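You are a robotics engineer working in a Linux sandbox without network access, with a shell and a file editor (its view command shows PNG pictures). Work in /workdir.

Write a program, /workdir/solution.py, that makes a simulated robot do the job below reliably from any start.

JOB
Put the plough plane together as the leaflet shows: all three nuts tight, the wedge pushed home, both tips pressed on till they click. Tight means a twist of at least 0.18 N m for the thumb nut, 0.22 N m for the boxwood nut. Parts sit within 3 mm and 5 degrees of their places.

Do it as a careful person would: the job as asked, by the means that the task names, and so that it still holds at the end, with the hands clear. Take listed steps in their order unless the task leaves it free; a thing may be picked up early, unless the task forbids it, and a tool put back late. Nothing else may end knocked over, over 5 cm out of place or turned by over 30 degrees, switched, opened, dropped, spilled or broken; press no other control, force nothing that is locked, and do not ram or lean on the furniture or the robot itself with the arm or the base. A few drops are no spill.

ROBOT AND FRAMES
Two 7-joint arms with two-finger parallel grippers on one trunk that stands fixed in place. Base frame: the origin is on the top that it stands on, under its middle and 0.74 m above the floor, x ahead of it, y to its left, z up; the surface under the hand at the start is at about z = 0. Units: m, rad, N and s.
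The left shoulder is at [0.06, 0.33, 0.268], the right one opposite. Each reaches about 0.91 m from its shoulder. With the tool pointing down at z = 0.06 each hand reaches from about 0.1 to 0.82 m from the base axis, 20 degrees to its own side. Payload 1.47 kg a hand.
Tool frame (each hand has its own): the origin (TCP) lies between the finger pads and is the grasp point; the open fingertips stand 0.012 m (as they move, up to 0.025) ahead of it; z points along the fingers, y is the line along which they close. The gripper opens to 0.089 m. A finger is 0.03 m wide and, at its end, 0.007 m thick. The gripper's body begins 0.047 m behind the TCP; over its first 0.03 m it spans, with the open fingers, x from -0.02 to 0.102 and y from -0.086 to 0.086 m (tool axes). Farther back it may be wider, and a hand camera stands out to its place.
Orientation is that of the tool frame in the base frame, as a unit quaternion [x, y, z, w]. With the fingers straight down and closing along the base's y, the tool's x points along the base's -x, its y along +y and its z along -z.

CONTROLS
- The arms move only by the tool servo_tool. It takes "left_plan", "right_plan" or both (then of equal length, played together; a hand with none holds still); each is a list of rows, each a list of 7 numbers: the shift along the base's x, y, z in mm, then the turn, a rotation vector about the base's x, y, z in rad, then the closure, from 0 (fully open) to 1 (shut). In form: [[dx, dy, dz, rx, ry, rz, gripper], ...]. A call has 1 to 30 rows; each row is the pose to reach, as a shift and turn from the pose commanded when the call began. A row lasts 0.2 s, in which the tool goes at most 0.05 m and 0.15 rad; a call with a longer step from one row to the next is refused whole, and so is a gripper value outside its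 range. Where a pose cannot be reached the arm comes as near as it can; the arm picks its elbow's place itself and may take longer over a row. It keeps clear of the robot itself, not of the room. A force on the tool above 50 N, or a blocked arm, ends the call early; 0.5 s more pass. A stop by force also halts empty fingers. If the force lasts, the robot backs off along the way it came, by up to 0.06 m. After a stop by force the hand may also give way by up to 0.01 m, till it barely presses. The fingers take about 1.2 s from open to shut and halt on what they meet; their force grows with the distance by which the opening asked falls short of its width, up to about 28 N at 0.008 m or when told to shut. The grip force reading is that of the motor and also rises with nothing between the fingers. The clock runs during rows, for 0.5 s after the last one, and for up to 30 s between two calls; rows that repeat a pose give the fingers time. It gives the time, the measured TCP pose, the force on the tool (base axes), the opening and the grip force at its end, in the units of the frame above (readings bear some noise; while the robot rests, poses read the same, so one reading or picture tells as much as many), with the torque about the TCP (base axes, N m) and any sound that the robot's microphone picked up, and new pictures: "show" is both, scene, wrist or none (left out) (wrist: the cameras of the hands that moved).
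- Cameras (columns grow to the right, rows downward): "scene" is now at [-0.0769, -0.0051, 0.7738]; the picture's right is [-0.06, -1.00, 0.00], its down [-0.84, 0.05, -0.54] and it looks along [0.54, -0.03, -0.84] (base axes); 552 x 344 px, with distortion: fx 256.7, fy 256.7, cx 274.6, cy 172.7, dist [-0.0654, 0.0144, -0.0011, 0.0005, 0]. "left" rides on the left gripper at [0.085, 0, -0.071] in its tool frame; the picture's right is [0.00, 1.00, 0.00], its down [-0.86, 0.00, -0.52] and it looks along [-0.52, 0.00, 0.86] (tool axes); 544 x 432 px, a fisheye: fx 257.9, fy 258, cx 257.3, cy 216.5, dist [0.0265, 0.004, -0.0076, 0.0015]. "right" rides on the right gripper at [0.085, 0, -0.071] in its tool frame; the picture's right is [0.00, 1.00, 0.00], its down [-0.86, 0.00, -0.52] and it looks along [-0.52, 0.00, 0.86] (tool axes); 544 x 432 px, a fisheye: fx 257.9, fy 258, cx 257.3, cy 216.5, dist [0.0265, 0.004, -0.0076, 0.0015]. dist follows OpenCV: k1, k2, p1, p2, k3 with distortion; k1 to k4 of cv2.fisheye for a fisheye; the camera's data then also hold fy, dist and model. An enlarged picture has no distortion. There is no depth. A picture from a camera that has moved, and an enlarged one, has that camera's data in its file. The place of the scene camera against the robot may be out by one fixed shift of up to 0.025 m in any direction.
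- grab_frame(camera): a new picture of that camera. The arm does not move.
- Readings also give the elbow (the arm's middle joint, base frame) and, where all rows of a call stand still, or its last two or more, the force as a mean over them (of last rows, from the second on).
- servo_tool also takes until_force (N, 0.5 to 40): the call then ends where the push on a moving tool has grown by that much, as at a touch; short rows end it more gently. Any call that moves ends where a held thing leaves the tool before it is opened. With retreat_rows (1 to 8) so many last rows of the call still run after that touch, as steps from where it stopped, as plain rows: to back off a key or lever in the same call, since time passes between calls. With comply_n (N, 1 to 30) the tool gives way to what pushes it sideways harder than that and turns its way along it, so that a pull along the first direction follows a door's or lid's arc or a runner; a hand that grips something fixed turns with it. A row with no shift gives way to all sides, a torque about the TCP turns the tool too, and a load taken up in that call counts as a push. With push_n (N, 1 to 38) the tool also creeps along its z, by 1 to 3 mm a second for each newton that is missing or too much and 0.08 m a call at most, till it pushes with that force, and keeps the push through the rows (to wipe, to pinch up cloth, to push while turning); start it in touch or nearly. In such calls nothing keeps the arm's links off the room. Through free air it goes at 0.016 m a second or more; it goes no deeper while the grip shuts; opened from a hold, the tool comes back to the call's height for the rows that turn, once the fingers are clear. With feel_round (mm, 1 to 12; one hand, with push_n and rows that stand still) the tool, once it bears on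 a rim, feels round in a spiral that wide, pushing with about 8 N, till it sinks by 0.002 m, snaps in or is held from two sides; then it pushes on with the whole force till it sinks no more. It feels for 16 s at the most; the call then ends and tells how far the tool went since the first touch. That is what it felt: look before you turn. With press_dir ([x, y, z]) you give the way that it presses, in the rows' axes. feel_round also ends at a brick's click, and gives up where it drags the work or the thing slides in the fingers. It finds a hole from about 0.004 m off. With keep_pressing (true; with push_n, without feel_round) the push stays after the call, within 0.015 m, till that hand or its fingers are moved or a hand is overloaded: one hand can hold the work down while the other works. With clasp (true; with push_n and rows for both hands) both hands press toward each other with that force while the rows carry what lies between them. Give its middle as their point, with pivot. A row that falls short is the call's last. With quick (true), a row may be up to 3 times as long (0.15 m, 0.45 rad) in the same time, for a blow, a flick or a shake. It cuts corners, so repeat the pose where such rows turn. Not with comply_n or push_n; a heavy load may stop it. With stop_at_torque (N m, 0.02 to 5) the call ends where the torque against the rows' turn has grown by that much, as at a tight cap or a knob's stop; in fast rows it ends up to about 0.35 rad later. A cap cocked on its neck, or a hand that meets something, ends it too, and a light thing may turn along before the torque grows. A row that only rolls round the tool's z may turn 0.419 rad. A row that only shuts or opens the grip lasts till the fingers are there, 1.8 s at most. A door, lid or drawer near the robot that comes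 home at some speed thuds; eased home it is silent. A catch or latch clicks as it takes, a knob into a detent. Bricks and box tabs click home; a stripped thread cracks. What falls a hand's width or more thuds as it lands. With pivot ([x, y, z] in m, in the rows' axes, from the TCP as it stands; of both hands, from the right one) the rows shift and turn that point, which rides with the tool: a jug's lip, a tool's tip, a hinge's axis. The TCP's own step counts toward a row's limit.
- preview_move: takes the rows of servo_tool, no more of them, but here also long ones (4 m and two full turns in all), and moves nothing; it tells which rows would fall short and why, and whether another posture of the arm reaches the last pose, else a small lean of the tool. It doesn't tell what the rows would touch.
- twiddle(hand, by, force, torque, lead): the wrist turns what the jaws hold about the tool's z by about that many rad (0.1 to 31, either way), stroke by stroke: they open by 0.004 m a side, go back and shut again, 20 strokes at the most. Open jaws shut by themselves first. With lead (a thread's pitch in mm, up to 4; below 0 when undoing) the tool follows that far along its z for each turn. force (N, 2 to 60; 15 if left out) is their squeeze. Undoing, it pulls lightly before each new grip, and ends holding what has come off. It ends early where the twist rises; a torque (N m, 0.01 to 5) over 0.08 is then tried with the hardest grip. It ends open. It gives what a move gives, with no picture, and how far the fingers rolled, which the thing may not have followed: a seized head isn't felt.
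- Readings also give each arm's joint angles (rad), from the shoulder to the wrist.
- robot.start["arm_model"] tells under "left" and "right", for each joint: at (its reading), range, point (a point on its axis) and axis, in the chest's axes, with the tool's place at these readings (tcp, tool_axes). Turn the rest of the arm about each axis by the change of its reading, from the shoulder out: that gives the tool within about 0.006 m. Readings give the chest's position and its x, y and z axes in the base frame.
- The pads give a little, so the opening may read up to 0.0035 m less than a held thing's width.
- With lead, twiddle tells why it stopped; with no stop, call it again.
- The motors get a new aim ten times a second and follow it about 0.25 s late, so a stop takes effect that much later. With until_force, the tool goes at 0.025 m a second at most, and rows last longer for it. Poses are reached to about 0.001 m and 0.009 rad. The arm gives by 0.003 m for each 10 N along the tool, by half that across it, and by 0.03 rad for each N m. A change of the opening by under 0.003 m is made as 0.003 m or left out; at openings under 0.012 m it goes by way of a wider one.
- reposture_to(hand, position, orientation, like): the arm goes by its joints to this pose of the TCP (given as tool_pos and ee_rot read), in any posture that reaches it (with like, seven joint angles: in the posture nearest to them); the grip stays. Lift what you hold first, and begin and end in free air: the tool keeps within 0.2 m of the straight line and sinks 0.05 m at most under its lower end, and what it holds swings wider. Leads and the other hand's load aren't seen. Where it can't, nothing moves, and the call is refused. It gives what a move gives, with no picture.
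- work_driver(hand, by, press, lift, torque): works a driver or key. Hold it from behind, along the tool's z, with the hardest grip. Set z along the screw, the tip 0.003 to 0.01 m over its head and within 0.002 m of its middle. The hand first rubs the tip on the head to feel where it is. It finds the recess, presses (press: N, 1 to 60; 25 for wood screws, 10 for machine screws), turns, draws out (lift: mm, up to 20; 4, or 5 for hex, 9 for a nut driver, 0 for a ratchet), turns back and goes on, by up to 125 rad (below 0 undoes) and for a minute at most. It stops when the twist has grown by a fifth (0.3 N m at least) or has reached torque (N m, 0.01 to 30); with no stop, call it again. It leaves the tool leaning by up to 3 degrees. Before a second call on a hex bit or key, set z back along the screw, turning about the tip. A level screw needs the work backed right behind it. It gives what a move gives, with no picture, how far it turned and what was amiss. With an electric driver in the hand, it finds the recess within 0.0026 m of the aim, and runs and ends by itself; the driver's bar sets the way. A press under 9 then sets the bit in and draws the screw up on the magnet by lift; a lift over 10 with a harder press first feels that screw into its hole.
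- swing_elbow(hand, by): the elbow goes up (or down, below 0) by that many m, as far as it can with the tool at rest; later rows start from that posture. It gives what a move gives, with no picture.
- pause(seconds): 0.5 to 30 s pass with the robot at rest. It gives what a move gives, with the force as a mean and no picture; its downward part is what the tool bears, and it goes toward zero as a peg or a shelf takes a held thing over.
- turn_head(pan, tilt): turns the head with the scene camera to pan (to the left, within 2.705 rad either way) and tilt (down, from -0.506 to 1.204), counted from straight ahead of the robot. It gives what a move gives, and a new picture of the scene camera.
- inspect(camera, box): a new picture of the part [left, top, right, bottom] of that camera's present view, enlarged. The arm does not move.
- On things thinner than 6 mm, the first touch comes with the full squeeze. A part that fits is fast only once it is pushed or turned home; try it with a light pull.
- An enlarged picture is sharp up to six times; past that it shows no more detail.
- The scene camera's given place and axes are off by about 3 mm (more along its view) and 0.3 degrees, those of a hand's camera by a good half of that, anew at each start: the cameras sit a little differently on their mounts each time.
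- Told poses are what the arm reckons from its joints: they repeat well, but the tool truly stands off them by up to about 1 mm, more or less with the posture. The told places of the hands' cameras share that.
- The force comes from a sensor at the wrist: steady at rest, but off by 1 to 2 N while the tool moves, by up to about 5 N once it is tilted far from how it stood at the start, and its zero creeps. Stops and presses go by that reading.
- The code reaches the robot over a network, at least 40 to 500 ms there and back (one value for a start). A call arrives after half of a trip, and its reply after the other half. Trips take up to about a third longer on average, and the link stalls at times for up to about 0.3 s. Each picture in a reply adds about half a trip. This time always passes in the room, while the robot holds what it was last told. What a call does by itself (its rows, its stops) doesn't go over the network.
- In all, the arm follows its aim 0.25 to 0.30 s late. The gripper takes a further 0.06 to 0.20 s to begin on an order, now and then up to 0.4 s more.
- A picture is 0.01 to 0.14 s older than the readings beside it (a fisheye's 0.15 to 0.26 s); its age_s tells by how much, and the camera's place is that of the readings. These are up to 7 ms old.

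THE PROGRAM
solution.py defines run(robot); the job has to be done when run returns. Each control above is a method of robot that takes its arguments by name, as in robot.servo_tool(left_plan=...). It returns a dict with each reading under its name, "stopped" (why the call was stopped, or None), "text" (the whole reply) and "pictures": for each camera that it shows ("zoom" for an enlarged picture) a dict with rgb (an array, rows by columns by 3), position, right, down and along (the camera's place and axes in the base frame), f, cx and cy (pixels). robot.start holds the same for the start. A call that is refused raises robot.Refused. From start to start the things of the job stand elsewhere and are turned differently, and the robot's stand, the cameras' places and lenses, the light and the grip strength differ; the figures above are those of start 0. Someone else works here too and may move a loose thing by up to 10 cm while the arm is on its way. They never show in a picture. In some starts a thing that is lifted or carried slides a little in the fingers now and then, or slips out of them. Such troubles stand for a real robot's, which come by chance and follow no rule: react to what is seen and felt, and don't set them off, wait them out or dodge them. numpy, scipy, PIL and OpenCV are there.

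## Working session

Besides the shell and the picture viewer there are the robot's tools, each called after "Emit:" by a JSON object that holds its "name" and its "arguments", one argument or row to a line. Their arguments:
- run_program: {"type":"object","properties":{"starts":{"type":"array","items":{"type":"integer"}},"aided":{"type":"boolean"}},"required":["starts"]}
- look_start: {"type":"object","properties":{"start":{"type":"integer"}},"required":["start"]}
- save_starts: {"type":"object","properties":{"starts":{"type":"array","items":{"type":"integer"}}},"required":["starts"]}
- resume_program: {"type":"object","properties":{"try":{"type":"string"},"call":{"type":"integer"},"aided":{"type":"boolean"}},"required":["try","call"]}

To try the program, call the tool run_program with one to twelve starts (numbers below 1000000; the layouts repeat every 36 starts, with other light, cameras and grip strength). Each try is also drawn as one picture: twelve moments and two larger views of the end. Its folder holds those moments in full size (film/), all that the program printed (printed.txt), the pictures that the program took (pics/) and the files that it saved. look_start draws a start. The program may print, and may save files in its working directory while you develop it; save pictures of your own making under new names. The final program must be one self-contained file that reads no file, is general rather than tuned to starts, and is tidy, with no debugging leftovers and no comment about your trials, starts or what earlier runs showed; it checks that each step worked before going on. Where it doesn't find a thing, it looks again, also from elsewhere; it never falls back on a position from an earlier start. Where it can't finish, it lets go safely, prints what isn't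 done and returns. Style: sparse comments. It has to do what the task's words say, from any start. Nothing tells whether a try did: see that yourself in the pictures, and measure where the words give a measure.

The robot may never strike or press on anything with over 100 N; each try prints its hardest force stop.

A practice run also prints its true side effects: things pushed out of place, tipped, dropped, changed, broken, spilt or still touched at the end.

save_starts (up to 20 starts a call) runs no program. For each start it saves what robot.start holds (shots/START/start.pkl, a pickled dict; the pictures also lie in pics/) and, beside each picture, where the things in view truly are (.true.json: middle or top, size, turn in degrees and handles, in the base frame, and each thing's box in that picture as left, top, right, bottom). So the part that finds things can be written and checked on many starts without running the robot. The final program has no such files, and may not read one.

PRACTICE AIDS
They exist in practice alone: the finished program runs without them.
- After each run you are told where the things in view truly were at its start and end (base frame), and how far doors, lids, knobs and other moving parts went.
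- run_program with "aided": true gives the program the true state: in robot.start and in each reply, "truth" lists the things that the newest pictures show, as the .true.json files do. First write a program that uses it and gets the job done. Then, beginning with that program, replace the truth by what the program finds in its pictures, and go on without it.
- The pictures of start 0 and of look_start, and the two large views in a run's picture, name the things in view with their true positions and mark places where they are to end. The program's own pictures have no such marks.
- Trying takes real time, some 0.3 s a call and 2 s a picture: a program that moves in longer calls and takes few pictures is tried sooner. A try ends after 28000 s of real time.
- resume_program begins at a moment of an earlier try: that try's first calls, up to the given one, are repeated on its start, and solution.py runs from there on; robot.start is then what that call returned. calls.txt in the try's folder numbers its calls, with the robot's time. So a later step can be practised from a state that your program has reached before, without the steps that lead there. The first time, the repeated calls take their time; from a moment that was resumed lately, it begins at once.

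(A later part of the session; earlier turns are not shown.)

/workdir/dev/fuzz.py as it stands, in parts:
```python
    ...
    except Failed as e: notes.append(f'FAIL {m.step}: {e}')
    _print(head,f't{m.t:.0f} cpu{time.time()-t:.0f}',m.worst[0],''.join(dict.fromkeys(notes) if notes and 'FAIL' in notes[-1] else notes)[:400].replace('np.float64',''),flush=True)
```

Emit:
{"name": "run_program", "arguments": {
  "starts": [200,201,202,203,204,205,206,207],
  "aided": true
}}

```text
start 200: the program ran to its end; ended at 954 s after 409 calls; force stops 0; side effects: none; picture: runs/047_start200/film.png
truly, at the start (base frame, m): plough stock middle [0.582, 0.108, 0.02], turned -73.0 degrees; wedge middle [0.489, -0.171, 0.006], turned -59.0 degrees; depth stop middle [0.242, 0.129, 0.009], turned -57.0 degrees; spacer collar middle [0.717, 0.028, 0.006], turned 40.0 degrees; brass washer middle [0.305, 0.035, 0.019], turned -180.0 degrees; spacer collar middle [0.808, -0.047, 0.006], turned 175.0 degrees; brass washer middle [0.25, 0.035, 0.019], turned 180.0 degrees; thumb nut middle [0.252, -0.052, 0.008], turned -177.0 degrees; boxwood nut middle [0.44, 0.096, 0.008], turned 121.0 degrees; arm tip middle [0.265, -0.232, 0.009], turned -41.0 degrees; boxwood nut middle [0.59, -0.145, 0.008], turned -98.0 degrees; arm tip middle [0.174, -0.088, 0.009], turned -166.0 degrees; plough fence middle [0.5, -0.056, 0.061], turned 180.0 degrees; leaflet middle [0.51, -0.365, 0.133], turned -180.0 degrees
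truly, at the end (base frame, m): plough stock middle [0.5, -0.036, 0.07], turned -180.0 degrees; wedge middle [0.474, -0.015, 0.065], turned -50.0 degrees; depth stop middle [0.5, -0.038, 0.086], turned -180.0 degrees; spacer collar middle [0.56, -0.036, 0.044], turned 39.0 degrees; brass washer middle [0.56, -0.035, 0.082], turned -165.0 degrees; spacer collar middle [0.44, -0.036, 0.044], turned -90.0 degrees; brass washer middle [0.439, -0.036, 0.082], turned -166.0 degrees; thumb nut middle [0.5, -0.031, 0.09], turned -17.0 degrees; boxwood nut middle [0.44, -0.035, 0.092], turned -85.0 degrees; arm tip middle [0.56, -0.035, 0.113], turned 139.0 degrees; boxwood nut middle [0.56, -0.035, 0.092], turned 70.0 degrees; arm tip middle [0.44, -0.035, 0.113], turned -70.0 degrees; leaflet middle [0.51, -0.365, 0.133], turned -180.0 degrees
PLAN {8: 0.26, 9: 0.16, 1: 0.12, 10: 0.5, 11: 0.54}
DROP at fence frame [-0.00 -0.15  0.09]
With the spacer collar: the part slipped out of the fingers.
With the stock: the stock is not where it was.
DROP at fence frame [ 0.06 -0.11  0.10]
With the boxwood nut: the part slipped out of the fingers.
DROP at fence frame [0.03 0.11 0.11]
With the wedge: the part slipped out of the fingers.
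DROP at fence frame [0.09 0.10 0.13]
With the arm tip: the part slipped out of the fingers.
DROP at fence frame [0.21 0.03 0.12]
With the arm tip: the part slipped out of the fingers.
The plough plane is assembled.

start 201: the program ran to its end; ended at 1305 s after 507 calls; force stops 0; side effects: none; picture: runs/047_start201/film.png
truly, at the start (base frame, m): plough stock middle [0.743, -0.116, 0.02], turned 104.0 degrees; wedge middle [0.302, -0.204, 0.006], turned -131.0 degrees; depth stop middle [0.328, 0.026, 0.009], turned -37.0 degrees; spacer collar middle [0.556, 0.02, 0.006], turned -92.0 degrees; brass washer middle [0.205, 0.035, 0.019], turned -180.0 degrees; spacer collar middle [0.564, 0.243, 0.006], turned 158.0 degrees; brass washer middle [0.15, 0.035, 0.019], turned 180.0 degrees; thumb nut middle [0.21, -0.196, 0.008], turned -38.0 degrees; boxwood nut middle [0.223, -0.108, 0.008], turned 171.0 degrees; arm tip middle [0.246, -0.021, 0.009], turned 107.0 degrees; boxwood nut middle [0.051, 0.112, 0.008], turned -35.0 degrees; arm tip middle [0.155, -0.291, 0.009], turned 37.0 degrees; leaflet middle [0.467, -0.372, 0.133], turned -178.0 degrees; plough fence middle [0.4, -0.056, 0.061], turned 180.0 degrees
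truly, at the end (base frame, m): plough stock middle [0.4, -0.036, 0.07], turned 180.0 degrees; wedge middle [0.376, -0.015, 0.065], turned -50.0 degrees; depth stop middle [0.401, -0.038, 0.086], turned 180.0 degrees; spacer collar middle [0.461, -0.036, 0.044], turned -108.0 degrees; brass washer middle [0.461, -0.036, 0.082], turned -163.0 degrees; spacer collar middle [0.341, -0.036, 0.044], turned 101.0 degrees; brass washer middle [0.341, -0.036, 0.082], turned 149.0 degrees; thumb nut middle [0.4, -0.032, 0.09], turned 108.0 degrees; boxwood nut middle [0.46, -0.035, 0.092], turned 97.0 degrees; arm tip middle [0.46, -0.035, 0.113], turned 83.0 degrees; boxwood nut middle [0.34, -0.036, 0.092], turned 62.0 degrees; arm tip middle [0.34, -0.036, 0.113], turned 52.0 degrees; leaflet middle [0.467, -0.372, 0.133], turned -178.0 degrees
PLAN {3: 0.16, 1: 0.11, 10: 0.52, 2: 0.54, 7: 0.33}
DROP at fence frame [-0.16 -0.28  0.09]
With the spacer collar: the part slipped out of the fingers.
DROP at fence frame [-0.17 -0.01  0.17]
With the stock: the part slipped out of the fingers.
DROP at fence frame [ 0.06 -0.08  0.17]
With the depth stop: the part slipped out of the fingers.
DROP at fence frame [0.10 0.07 0.12]
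With the boxwood nut: the part slipped out of the fingers.
DROP at fence frame [ 0.11 -0.01  0.17]
With the arm tip: the part slipped out of the fingers.
With the arm tip: the arm tip is not where it was.
With the arm tip: the arm tip lies where no hand can get at it.
With the arm tip: no hand can get at the arm tip.
With the arm tip: the arm tip lies where no hand can get at it.
With the arm tip: the arm tip is not where it was.
With the arm tip: the arm tip is not where it was.
The plough plane is assembled.

start 202: the program ran to its end; ended at 1004 s after 468 calls; force stops 0; side effects: none; picture: runs/047_start202/film.png
truly, at the start (base frame, m): plough stock middle [0.715, 0.113, 0.02], turned 85.0 degrees; wedge middle [0.606, 0.114, 0.006], turned 79.0 degrees; depth stop middle [0.376, -0.145, 0.009], turned 150.0 degrees; spacer collar middle [0.833, -0.049, 0.006], turned 105.0 degrees; brass washer middle [0.305, 0.035, 0.019], turned -180.0 degrees; spacer collar middle [0.516, 0.096, 0.006], turned 4.0 degrees; brass washer middle [0.25, 0.035, 0.019], turned 180.0 degrees; thumb nut middle [0.337, 0.159, 0.008], turned 168.0 degrees; boxwood nut middle [0.218, -0.155, 0.008], turned -17.0 degrees; arm tip middle [0.08, -0.128, 0.009], turned 82.0 degrees; boxwood nut middle [0.468, -0.141, 0.008], turned 12.0 degrees; arm tip middle [0.559, -0.151, 0.009], turned -146.0 degrees; leaflet middle [0.527, -0.343, 0.133], turned -172.0 degrees; plough fence middle [0.5, -0.056, 0.061], turned 180.0 degrees
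truly, at the end (base frame, m): plough stock middle [0.5, -0.036, 0.07], turned -180.0 degrees; wedge middle [0.475, -0.015, 0.065], turned -50.0 degrees; depth stop middle [0.501, -0.038, 0.086], turned -180.0 degrees; spacer collar middle [0.441, -0.036, 0.044], turned 119.0 degrees; brass washer middle [0.561, -0.036, 0.082], turned 44.0 degrees; spacer collar middle [0.561, -0.036, 0.044], turned 4.0 degrees; brass washer middle [0.441, -0.036, 0.082], turned 148.0 degrees; thumb nut middle [0.5, -0.032, 0.09], turned 141.0 degrees; boxwood nut middle [0.441, -0.035, 0.092], turned 155.0 degrees; arm tip middle [0.441, -0.035, 0.113], turned 142.0 degrees; boxwood nut middle [0.561, -0.036, 0.092], turned -162.0 degrees; arm tip middle [0.561, -0.036, 0.113], turned -153.0 degrees; leaflet middle [0.527, -0.343, 0.133], turned -172.0 degrees
PLAN {5: 0.62, 10: 0.17, 6: 0.66, 9: 0.56, 4: 0.46}
DROP at fence frame [ 0.09 -0.11  0.12]
With the thumb nut: the part slipped out of the fingers.
DROP at fence frame [ 0.07 -0.03  0.18]
With the brass washer: the part slipped out of the fingers.
With the brass washer: the brass washer was not caught by the fingers.
With the brass washer: the brass washer was not caught by the fingers.
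With the brass washer: the brass washer was not caught by the fingers.
With the brass washer: the brass washer was not caught by the fingers.
With the brass washer: the brass washer was not caught by the fingers.
DROP at fence frame [ 0.14 -0.03  0.15]
With the brass washer: the part slipped out of the fingers.
With the brass washer: the brass washer is not where it was.
DROP at fence frame [ 0.02 -0.11  0.15]
With the wedge: the part slipped out of the fingers.
DROP at fence frame [-0.06  0.12  0.11]
With the arm tip: the part slipped out of the fingers.
The plough plane is assembled.

start 203: the program ran to its end; ended at 1628 s after 969 calls; force stops 0; side effects: none; picture: runs/047_start203/film.png
truly, at the start (base frame, m): plough stock middle [0.806, 0.009, 0.02], turned 100.0 degrees; wedge middle [0.433, 0.056, 0.006], turned -111.0 degrees; depth stop middle [0.316, -0.106, 0.009], turned -113.0 degrees; spacer collar middle [0.453, -0.201, 0.006], turned -62.0 degrees; brass washer middle [0.305, 0.035, 0.019], turned -180.0 degrees; spacer collar middle [0.587, 0.104, 0.006], turned -21.0 degrees; brass washer middle [0.25, 0.035, 0.019], turned 180.0 degrees; thumb nut middle [0.243, -0.131, 0.008], turned -69.0 degrees; boxwood nut middle [0.389, 0.162, 0.008], turned 70.0 degrees; arm tip middle [0.376, -0.143, 0.009], turned -73.0 degrees; boxwood nut middle [0.175, -0.127, 0.008], turned 45.0 degrees; arm tip middle [0.161, -0.04, 0.009], turned -35.0 degrees; leaflet middle [0.519, -0.371, 0.133], turned -177.0 degrees; plough fence middle [0.5, -0.056, 0.061], turned 180.0 degrees
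truly, at the end (base frame, m): plough stock middle [0.501, -0.036, 0.07], turned -180.0 degrees; wedge middle [0.476, -0.016, 0.065], turned -50.0 degrees; depth stop middle [0.501, -0.038, 0.086], turned -179.0 degrees; spacer collar middle [0.441, -0.036, 0.044], turned -88.0 degrees; brass washer middle [0.561, -0.036, 0.082], turned -165.0 degrees; spacer collar middle [0.561, -0.036, 0.044], turned -21.0 degrees; brass washer middle [0.441, -0.036, 0.082], turned -140.0 degrees; thumb nut middle [0.501, -0.032, 0.09], turned 132.0 degrees; boxwood nut middle [0.561, -0.036, 0.092], turned -159.0 degrees; arm tip middle [0.506, -0.057, 0.036], turned 1.0 degrees; boxwood nut middle [0.441, -0.036, 0.092], turned -87.0 degrees; arm tip middle [0.561, -0.036, 0.113], turned 10.0 degrees; leaflet middle [0.519, -0.371, 0.133], turned -177.0 degrees
PLAN {10: 0.66, 6: 0.58, 1: 0.34, 8: 0.49, 2: 0.49}
DROP at fence frame [0.05 0.13 0.11]
With the spacer collar: the part slipped out of the fingers.
With the spacer collar: the spacer collar was not caught by the fingers.
DROP at fence frame [-0.02 -0.12  0.15]
With the stock: the part slipped out of the fingers.
With the stock: the part slipped out of the fingers.
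With the thumb nut: the part slipped out of the fingers.
DROP at fence frame [ 0.14 -0.03  0.15]
With the brass washer: the part slipped out of the fingers.
DROP at fence frame [0.20 0.05 0.13]
With the boxwood nut: the part slipped out of the fingers.
With the boxwood nut: the part slipped out of the fingers.
DROP at fence frame [-0.00  0.04  0.14]
With the arm tip: the part slipped out of the fingers.
With the arm tip: the arm tip was not caught by the fingers.
With the arm tip: the arm tip is not where it was.
With the arm tip: the arm tip is not where it was.
With the arm tip: the arm tip is not where it was.
With the arm tip: the arm tip lies where no hand can get at it.
With the arm tip: the arm tip is not where it was.
With the arm tip: the arm tip is not where it was.
With the arm tip: the arm tip is not where it was.
With the arm tip: the arm tip is not where it was.
With the arm tip: the arm tip lies where no hand can get at it.
With the arm tip: the arm tip is not where it was.
With the arm tip: the arm tip lies where no hand can get at it.
With the arm tip: the arm tip is not where it was.
With the arm tip: the arm tip is not where it was.
With the arm tip: the arm tip lies where no hand can get at it.
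Stopped: the arm tip could not be fitted. Not done: arm tip.

start 204: the program ran to its end; ended at 1045 s after 493 calls; force stops 0; side effects: none; picture: runs/047_start204/film.png
truly, at the start (base frame, m): plough stock middle [0.471, 0.409, 0.02], turned 54.0 degrees; wedge middle [0.578, 0.314, 0.006], turned 178.0 degrees; depth stop middle [0.258, 0.247, 0.009], turned -64.0 degrees; spacer collar middle [0.531, 0.162, 0.006], turned -35.0 degrees; brass washer middle [0.191, 0.099, 0.019], turned -135.0 degrees; spacer collar middle [0.526, 0.079, 0.006], turned -61.0 degrees; brass washer middle [0.152, 0.06, 0.019], turned -135.0 degrees; thumb nut middle [0.28, -0.079, 0.008], turned 164.0 degrees; boxwood nut middle [0.034, 0.108, 0.008], turned -121.0 degrees; arm tip middle [0.216, 0.211, 0.009], turned -58.0 degrees; boxwood nut middle [0.312, 0.048, 0.008], turned 71.0 degrees; arm tip middle [0.289, 0.195, 0.009], turned -164.0 degrees; leaflet middle [0.591, -0.052, 0.133], turned -135.0 degrees; plough fence middle [0.393, 0.173, 0.061], turned -135.0 degrees
truly, at the end (base frame, m): plough stock middle [0.38, 0.187, 0.07], turned -135.0 degrees; wedge middle [0.582, 0.319, 0.006], turned 171.0 degrees; depth stop middle [0.381, 0.186, 0.086], turned -135.0 degrees; spacer collar middle [0.421, 0.23, 0.044], turned -20.0 degrees; brass washer middle [0.191, 0.099, 0.019], turned -135.0 degrees; spacer collar middle [0.337, 0.145, 0.044], turned -98.0 degrees; brass washer middle [0.152, 0.06, 0.019], turned -135.0 degrees; thumb nut middle [0.312, 0.049, 0.022], turned -147.0 degrees; boxwood nut middle [0.034, 0.108, 0.008], turned -121.0 degrees; arm tip middle [0.216, 0.211, 0.009], turned -58.0 degrees; boxwood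 nut middle [0.309, 0.049, 0.008], turned 73.0 degrees; arm tip middle [0.289, 0.195, 0.009], turned -164.0 degrees
PLAN {4: 0.52, 3: 0.44, 2: 0.42, 6: 0.11, 1: 0.37}
DROP at fence frame [-0.00  0.13  0.11]
With the spacer collar: the part slipped out of the fingers.
DROP at fence frame [-0.14 -0.06  0.19]
With the stock: the part slipped out of the fingers.
With the stock: the stock does not go down.
DROP at fence frame [ 0.02 -0.06  0.12]
With the depth stop: the part slipped out of the fingers.
With the depth stop: no hand can get at the depth stop.
With the depth stop: the depth stop was not caught by the fingers.
With the depth stop: the depth stop was not caught by the fingers.
With the depth stop: the depth stop was not caught by the fingers.
With the depth stop: no hand can get at the depth stop.
DROP at fence frame [0.14 0.06 0.13]
With the thumb nut: the part slipped out of the fingers.
With the thumb nut: the thumb nut lies where no hand can get at it.
With the thumb nut: the thumb nut lies where no hand can get at it.
With the thumb nut: the thumb nut lies where no hand can get at it.
With the thumb nut: the thumb nut lies where no hand can get at it.
With the thumb nut: the thumb nut lies where no hand can get at it.
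With the thumb nut: no hand can get at the thumb nut.
With the thumb nut: there is no free spot for the brass washer.
With the thumb nut: there is no free spot for the brass washer.
With the thumb nut: there is no free spot for the brass washer.
With the thumb nut: there is no free spot for the brass washer.
With the thumb nut: there is no free spot for the brass washer.
With the thumb nut: there is no free spot for the brass washer.
With the thumb nut: there is no free spot for the brass washer.
Stopped: the thumb nut could not be fitted. Not done: thumb nut, brass washer, brass washer, boxwood nut, boxwood nut, wedge, arm tip, arm tip.
While moving clear: there is no free spot for the brass washer.

start 205: the program ran to its end; ended at 860 s after 377 calls; force stops 0; side effects: none; picture: runs/047_start205/film.png
truly, at the start (base frame, m): plough stock middle [0.861, 0.005, 0.02], turned -28.0 degrees; wedge middle [0.652, -0.154, 0.006], turned -79.0 degrees; depth stop middle [0.367, 0.023, 0.009], turned 107.0 degrees; spacer collar middle [0.532, 0.082, 0.006], turned -81.0 degrees; brass washer middle [0.305, 0.035, 0.019], turned -180.0 degrees; spacer collar middle [0.712, -0.096, 0.006], turned 65.0 degrees; brass washer middle [0.25, 0.035, 0.019], turned -180.0 degrees; thumb nut middle [0.183, -0.049, 0.008], turned 112.0 degrees; boxwood nut middle [0.461, -0.204, 0.008], turned -169.0 degrees; arm tip middle [0.32, -0.189, 0.009], turned 120.0 degrees; boxwood nut middle [0.214, -0.246, 0.008], turned 70.0 degrees; arm tip middle [0.532, 0.024, 0.009], turned 37.0 degrees; plough fence middle [0.5, -0.056, 0.061], turned -180.0 degrees; leaflet middle [0.535, -0.371, 0.133], turned -179.0 degrees
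truly, at the end (base frame, m): plough stock middle [0.501, -0.036, 0.07], turned -180.0 degrees; wedge middle [0.476, -0.015, 0.065], turned -50.0 degrees; depth stop middle [0.501, -0.038, 0.086], turned -180.0 degrees; spacer collar middle [0.561, -0.035, 0.044], turned -81.0 degrees; brass washer middle [0.561, -0.035, 0.082], turned -165.0 degrees; brass washer middle [0.441, -0.036, 0.082], turned -163.0 degrees; thumb nut middle [0.501, -0.032, 0.09], turned -72.0 degrees; boxwood nut middle [0.561, -0.035, 0.092], turned -12.0 degrees; arm tip middle [0.441, -0.035, 0.113], turned 105.0 degrees; boxwood nut middle [0.441, -0.035, 0.092], turned -45.0 degrees; arm tip middle [0.561, -0.035, 0.113], turned -69.0 degrees; leaflet middle [0.535, -0.371, 0.133], turned -179.0 degrees
PLAN {8: 0.52, 2: 0.21, 10: 0.25, 3: 0.55, 11: 0.2}
DROP at fence frame [-0.00 -0.15  0.12]
With the stock: the part slipped out of the fingers.
DROP at fence frame [ 0.09 -0.01  0.17]
With the depth stop: the part slipped out of the fingers.
With the depth stop: the depth stop was not caught by the fingers.
DROP at fence frame [0.17 0.11 0.14]
With the boxwood nut: the part slipped out of the fingers.
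DROP at fence frame [-0.03 -0.06  0.17]
With the arm tip: the part slipped out of the fingers.
DROP at fence frame [0.18 0.15 0.09]
With the arm tip: the part slipped out of the fingers.
The plough plane is assembled.

start 206: the program ran to its end; ended at 704 s after 353 calls; force stops 0; side effects: none; picture: runs/047_start206/film.png
truly, at the start (base frame, m): plough stock middle [0.312, -0.112, 0.02], turned 178.0 degrees; wedge middle [0.146, 0.051, 0.006], turned 88.0 degrees; depth stop middle [0.508, -0.123, 0.009], turned 150.0 degrees; spacer collar middle [0.19, -0.218, 0.006], turned -34.0 degrees; brass washer middle [0.595, -0.035, 0.019], turned 0.0 degrees; spacer collar middle [0.254, 0.112, 0.006], turned 146.0 degrees; brass washer middle [0.65, -0.035, 0.019], turned 0.0 degrees; thumb nut middle [0.581, 0.034, 0.008], turned -135.0 degrees; boxwood nut middle [0.452, 0.165, 0.008], turned 47.0 degrees; arm tip middle [0.753, 0.066, 0.009], turned -168.0 degrees; boxwood nut middle [0.658, 0.052, 0.008], turned -165.0 degrees; arm tip middle [0.547, 0.155, 0.009], turned 114.0 degrees; plough fence middle [0.4, 0.056, 0.061], turned 0.0 degrees; leaflet middle [0.397, 0.364, 0.133], turned 4.0 degrees
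truly, at the end (base frame, m): plough stock middle [0.401, 0.036, 0.07], turned 0.0 degrees; wedge middle [0.146, 0.051, 0.006], turned 88.0 degrees; depth stop middle [0.401, 0.038, 0.086], turned 0.0 degrees; spacer collar middle [0.461, 0.036, 0.044], turned 17.0 degrees; brass washer middle [0.46, 0.035, 0.082], turned 17.0 degrees; spacer collar middle [0.341, 0.036, 0.044], turned 58.0 degrees; brass washer middle [0.341, 0.036, 0.082], turned -15.0 degrees; thumb nut middle [0.401, 0.032, 0.09], turned -119.0 degrees; boxwood nut middle [0.46, -0.054, 0.008], turned 48.0 degrees; arm tip middle [0.753, 0.066, 0.009], turned -168.0 degrees; boxwood nut middle [0.658, 0.052, 0.008], turned -165.0 degrees; arm tip middle [0.547, 0.155, 0.009], turned 114.0 degrees; leaflet middle [0.397, 0.364, 0.133], turned 4.0 degrees
PLAN {4: 0.26, 6: 0.66, 5: 0.22, 1: 0.62, 0: 0.11}
DROP at fence frame [-0.15  0.08  0.11]
With the spacer collar: the part slipped out of the fingers.
DROP at fence frame [-0.06 -0.11  0.14]
With the spacer collar: the part slipped out of the fingers.
DROP at fence frame [ 0.18 -0.00  0.19]
With the thumb nut: the part slipped out of the fingers.
DROP at fence frame [ 0.19 -0.07  0.16]
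With the brass washer: the part slipped out of the fingers.
With the brass washer: the brass washer was not caught by the fingers.
With the brass washer: the brass washer was not caught by the fingers.
With the brass washer: the brass washer was not caught by the fingers.
With the brass washer: the brass washer was not caught by the fingers.
With the brass washer: the brass washer was not caught by the fingers.
With the brass washer: the brass washer was not caught by the fingers.
DROP at fence frame [ 0.11 -0.04  0.16]
With the brass washer: the part slipped out of the fingers.
With the boxwood nut: the boxwood nut does not get down to the thread.
With the boxwood nut: the right hand did not arrive.
With the boxwood nut: the right hand did not arrive.
With the boxwood nut: the right hand did not arrive.
With the boxwood nut: the right hand did not arrive.
With the boxwood nut: the right hand did not arrive.
With the boxwood nut: the right hand did not arrive.
With the boxwood nut: the right hand did not arrive.
With the boxwood nut: the right hand did not arrive.
With the boxwood nut: the right hand did not arrive.
With the boxwood nut: the right hand did not arrive.
With the boxwood nut: the right hand did not arrive.
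With the boxwood nut: the right hand did not arrive.
With the boxwood nut: the right hand did not arrive.
Stopped: the boxwood nut could not be fitted. Not done: boxwood nut, boxwood nut, wedge, arm tip, arm tip.
While moving clear: the right hand did not arrive.

start 207: the program ran to its end; ended at 1067 s after 504 calls; force stops 0; side effects: none; picture: runs/047_start207/film.png
truly, at the start (base frame, m): plough stock middle [0.75, 0.138, 0.02], turned 6.0 degrees; wedge middle [0.559, -0.163, 0.006], turned -12.0 degrees; depth stop middle [0.272, -0.179, 0.009], turned -115.0 degrees; spacer collar middle [0.614, 0.039, 0.006], turned -108.0 degrees; brass washer middle [0.305, 0.035, 0.019], turned -180.0 degrees; spacer collar middle [0.776, -0.052, 0.006], turned 60.0 degrees; brass washer middle [0.25, 0.035, 0.019], turned 180.0 degrees; thumb nut middle [0.366, -0.166, 0.008], turned -81.0 degrees; boxwood nut middle [0.174, 0.122, 0.008], turned -89.0 degrees; arm tip middle [0.451, -0.166, 0.009], turned -113.0 degrees; boxwood nut middle [0.22, -0.027, 0.008], turned -153.0 degrees; arm tip middle [0.379, 0.02, 0.009], turned 176.0 degrees; plough fence middle [0.5, -0.056, 0.061], turned 180.0 degrees; leaflet middle [0.495, -0.342, 0.133], turned -177.0 degrees
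truly, at the end (base frame, m): plough stock middle [0.501, -0.036, 0.07], turned -180.0 degrees; wedge middle [0.476, -0.016, 0.065], turned -50.0 degrees; depth stop middle [0.501, -0.038, 0.086], turned -179.0 degrees; spacer collar middle [0.561, -0.036, 0.044], turned -94.0 degrees; brass washer middle [0.56, -0.036, 0.082], turned -165.0 degrees; spacer collar middle [0.441, -0.036, 0.044], turned 90.0 degrees; brass washer middle [0.441, -0.036, 0.082], turned -158.0 degrees; thumb nut middle [0.501, -0.032, 0.09], turned 77.0 degrees; boxwood nut middle [0.441, -0.036, 0.092], turned -34.0 degrees; arm tip middle [0.451, -0.166, 0.009], turned -113.0 degrees; boxwood nut middle [0.561, -0.036, 0.092], turned 33.0 degrees; arm tip middle [0.432, 0.009, 0.009], turned -19.0 degrees; leaflet middle [0.495, -0.342, 0.133], turned -177.0 degrees
PLAN {6: 0.16, 2: 0.15, 10: 0.61, 8: 0.37, 4: 0.69}
With the spacer collar: the spacer collar is not where it was.
DROP at fence frame [-0.24 -0.16  0.20]
With the stock: the part slipped out of the fingers.
DROP at fence frame [0.04 0.04 0.16]
With the thumb nut: the part slipped out of the fingers.
DROP at fence frame [ 0.25 -0.07  0.10]
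With the brass washer: the part slipped out of the fingers.
DROP at fence frame [ 0.25 -0.09  0.13]
With the boxwood nut: the part slipped out of the fingers.
DROP at fence frame [ 0.04 -0.03  0.17]
With the arm tip: the part slipped out of the fingers.
With the arm tip: the arm tip lies where no hand can get at it.
With the arm tip: the arm tip lies where no hand can get at it.
With the arm tip: the arm tip lies where no hand can get at it.
With the arm tip: the arm tip lies where no hand can get at it.
With the arm tip: no hand can get at the arm tip.
With the arm tip: the arm tip lies where no hand can get at it.
With the arm tip: no hand can get at the arm tip.
With the arm tip: the arm tip lies where no hand can get at it.
With the arm tip: no hand can get at the arm tip.
With the arm tip: the arm tip lies where no hand can get at it.
With the arm tip: no hand can get at the arm tip.
With the arm tip: the arm tip lies where no hand can get at it.
With the arm tip: no hand can get at the arm tip.
Stopped: the arm tip could not be fitted. Not done: arm tip, arm tip.
```

```bash
cd /workdir; awk '/== pick boxwood/{c++} c==1' runs/047_start206/log.txt | sed 's/np.float64//g' | cut -c1-330 | sed -n 1,40p
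```

```text
== pick boxwood nut [0.45 0.16 0.00] [((0.0), 'right', (0, 0)), ((0.0), 'right', (0, 0))]
  #281 t584.9 r1062 servo right_plan=8 p[0.4508,0.1658,0.0723] F[0.1,-0.3,0.3] T[0.03,0.01,0.0] w0.0436 g0.1
  #282 t586.4 r1063 servo right_plan=1 p[0.4509,0.1655,0.0725] F[0.0,-0.3,0.5] T[0.03,0.0,-0.01] w0.0476 g0.1
look boxwood nut [ 0.47 -0.32  0.00] -0.0 0.63 tilt 0.0 [boxwo truth-seen [ 0.44  1.49 -0.00] tilt 0]
  #284 t589.8 r1069 servo right_plan=6 until_force=6 p[0.4513,0.1639,0.0266] F[0.0,-0.5,0.4] T[0.06,-0.01,-0.01] w0.0476 g0.1
  #285 t591.8 r1071 servo right_plan=1 p[0.4515,0.1647,0.027] F[-0.2,-0.4,0.4] T[0.04,-0.03,-0.01] w0.0393 g25.8
  #286 t597.5 r1081 servo right_plan=23 p[0.3397,0.0349,0.1639] F[0.0,-0.3,0.3] T[0.03,0.0,0.0] w0.0393 g25.5
held [2.10 0.29 1.53] -0.0 0.56 free [ 0.06 -0.07  0.04] [-0.46  0.18 -0.00] 0.56
target [ 0.64 -0.68  0.00] -0.0 0.62
  z-free [-1.19 -0.33  2.12] 0.66
  #288 t599.7 r1086 servo right_plan=3 p[0.3425,0.0355,0.144] F[-0.3,-0.4,0.2] T[0.04,-0.05,0.0] w0.0393 g24.8
  #289 t601.5 r1089 servo right_plan=5 until_force=4 p[0.3423,0.0359,0.1326] F[0.1,-0.2,0.1] T[0.02,0.02,-0.01] w0.0393 g25.3
feel 0 in by 6.0
  #290 t603.1 r1092 servo right_plan=10 until_force=5 p[0.3422,0.0358,0.1297] F[-0.7,-0.5,0.1] T[0.03,0.0,0.0] w0.0393 g25.2 stopped in row 4 (right hand): the force on the tool changed by as much as was asked; the commanded pose now lies on the row's line, as far along as the tool got
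  #291 t621.4 r1143 servo right_plan=3 push_n=5 feel_round=3 p[0.3411,0.0363,0.1211] F[-5.8,-5.6,9.1] T[0.02,0.07,0.01] w0.0393 g25.6 the right tool went since the first touch: [-0.0006, 0.0007, -0.0003]
round [ 0.00  0.00 20.32]
FAILED the boxwood nut does not get down to the thread ['start_nut:2042']
  #292 t622.6 r1147 servo right_plan=2 p[0.3431,0.0373,0.1377] F[0.1,-0.4,0.1] T[0.04,0.02,0.0] w0.0393 g25.1
  #293 t623.7 r1148 servo right_plan=1 p[0.343,0.0375,0.1517] F[-0.3,-0.7,-0.2] T[0.08,-0.04,0.0] w0.0393 g25.3
  #294 t624.8 r1149 servo right_plan=1 p[0.3433,0.0378,0.1516] F[-0.3,-0.3,0.0] T[0.03,-0.04,0.0] w0.0393 g25.1
  #295 t625.8 r1151 servo right_plan=1 p[0.3433,0.0378,0.1516] F[-0.1,-0.4,-0.1] T[0.04,-0.01,0.0] w0.0393 g25.6
  #296 t626.9 r1152 servo right_plan=1 p[0.3433,0.0378,0.1517] F[-0.1,-0.4,-0.3] T[0.04,-0.01,0.0] w0.0393 g25.5
FAILED the right hand did not arrive ['start_nut:2030', '_bring:2373', 'bring:1901', 'go:1490', 'travel:1050']
  #297 t628.0 r1154 servo right_plan=1 p[0.3433,0.0378,0.1516] F[-0.1,-0.4,-0.1] T[0.05,-0.02,-0.01] w0.0393 g25.6
  #298 t629.1 r1155 servo right_plan=1 p[0.3433,0.0378,0.1517] F[-0.1,-0.3,-0.1] T[0.03,-0.01,0.0] w0.0393 g25.5
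  #299 t630.1 r1157 servo right_plan=1 p[0.3433,0.0378,0.1517] F[-0.1,-0.4,-0.2] T[0.05,-0.01,0.0] w0.0393 g25.7
  #300 t631.2 r1158 servo right_plan=1 p[0.3433,0.0378,0.1516] F[-0.3,-0.4,0.1] T[0.04,-0.04,0.0] w0.0393 g25.4
FAILED the right hand did not arrive ['start_nut:2030', '_bring:2373', 'bring:1901', 'go:1490', 'travel:1050']
  #301 t636.9 r1172 servo right_plan=22 p[0.4214,-0.0234,0.1772] F[-0.1,-0.3,0.0] T[0.03,-0.02,-0.01] w0.0393 g25.2
    TRUTH new boxwood nut [460.00 -53.00  22.00] yaw -38.0 tilt 0
  #302 t640.5 r1177 servo right_plan=14 p[0.4587,-0.0521,0.0401] F[-0.4,-0.4,0.1] T[0.05,-0.05,0.0] w0.0393 g25.4
  #303 t641.5 r1179 servo right_plan=1 p[0.4587,-0.0521,0.0404] F[-0.1,-0.4,-0.1] T[0.04,-0.01,-0.01] w0.0393 g25.2
  #304 t642.6 r1180 servo right_plan=1 p[0.4587,-0.0521,0.0403] F[-0.2,-0.2,0.0] T[0.02,-0.03,-0.01] w0.0393 g25.6
  #305 t643.6 r1182 servo right_plan=1 p[0.4587,-0.0521,0.0403] F[-0.2,-0.5,0.0] T[0.07,-0.03,-0.01] w0.0393 g25.5
FAILED the right hand did not arrive ['recover:2185', 'shelve:1818', 'put_down:1719', 'go:1490', 'travel:1050']
  #306 t647.6 r1188 servo right_plan=14 p[0.4605,-0.0542,0.0406] F[-0.2,-0.1,0.0] T[0.0,-0.04,-0.01] w0.0393 g25.0
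  #307 t648.7 r1190 servo right_plan=1 p[0.4602,-0.055,0.04] F[-0.2,-0.3,-0.1] T[0.03,-0.03,-0.01] w0.0393 g24.7
  #308 t649.7 r1191 servo right_plan=1 p[0.4601,-0.0549,0.04] F[-0.2,-0.4,-0.1] T[0.05,-0.02,-0.01] w0.0393 g25.6
  #309 t650.8 r1193 servo right_plan=1 p[0.4601,-0.055,0.04] F[-0.1,-0.3,-0.1] T[0.04,0.0,-0.01] w0.0393 g26.1
FAILED the right hand did not arrive ['recover:2185', 'shelve:1818', 'put_down:1719', 'go:1490', 'travel:1050']
```

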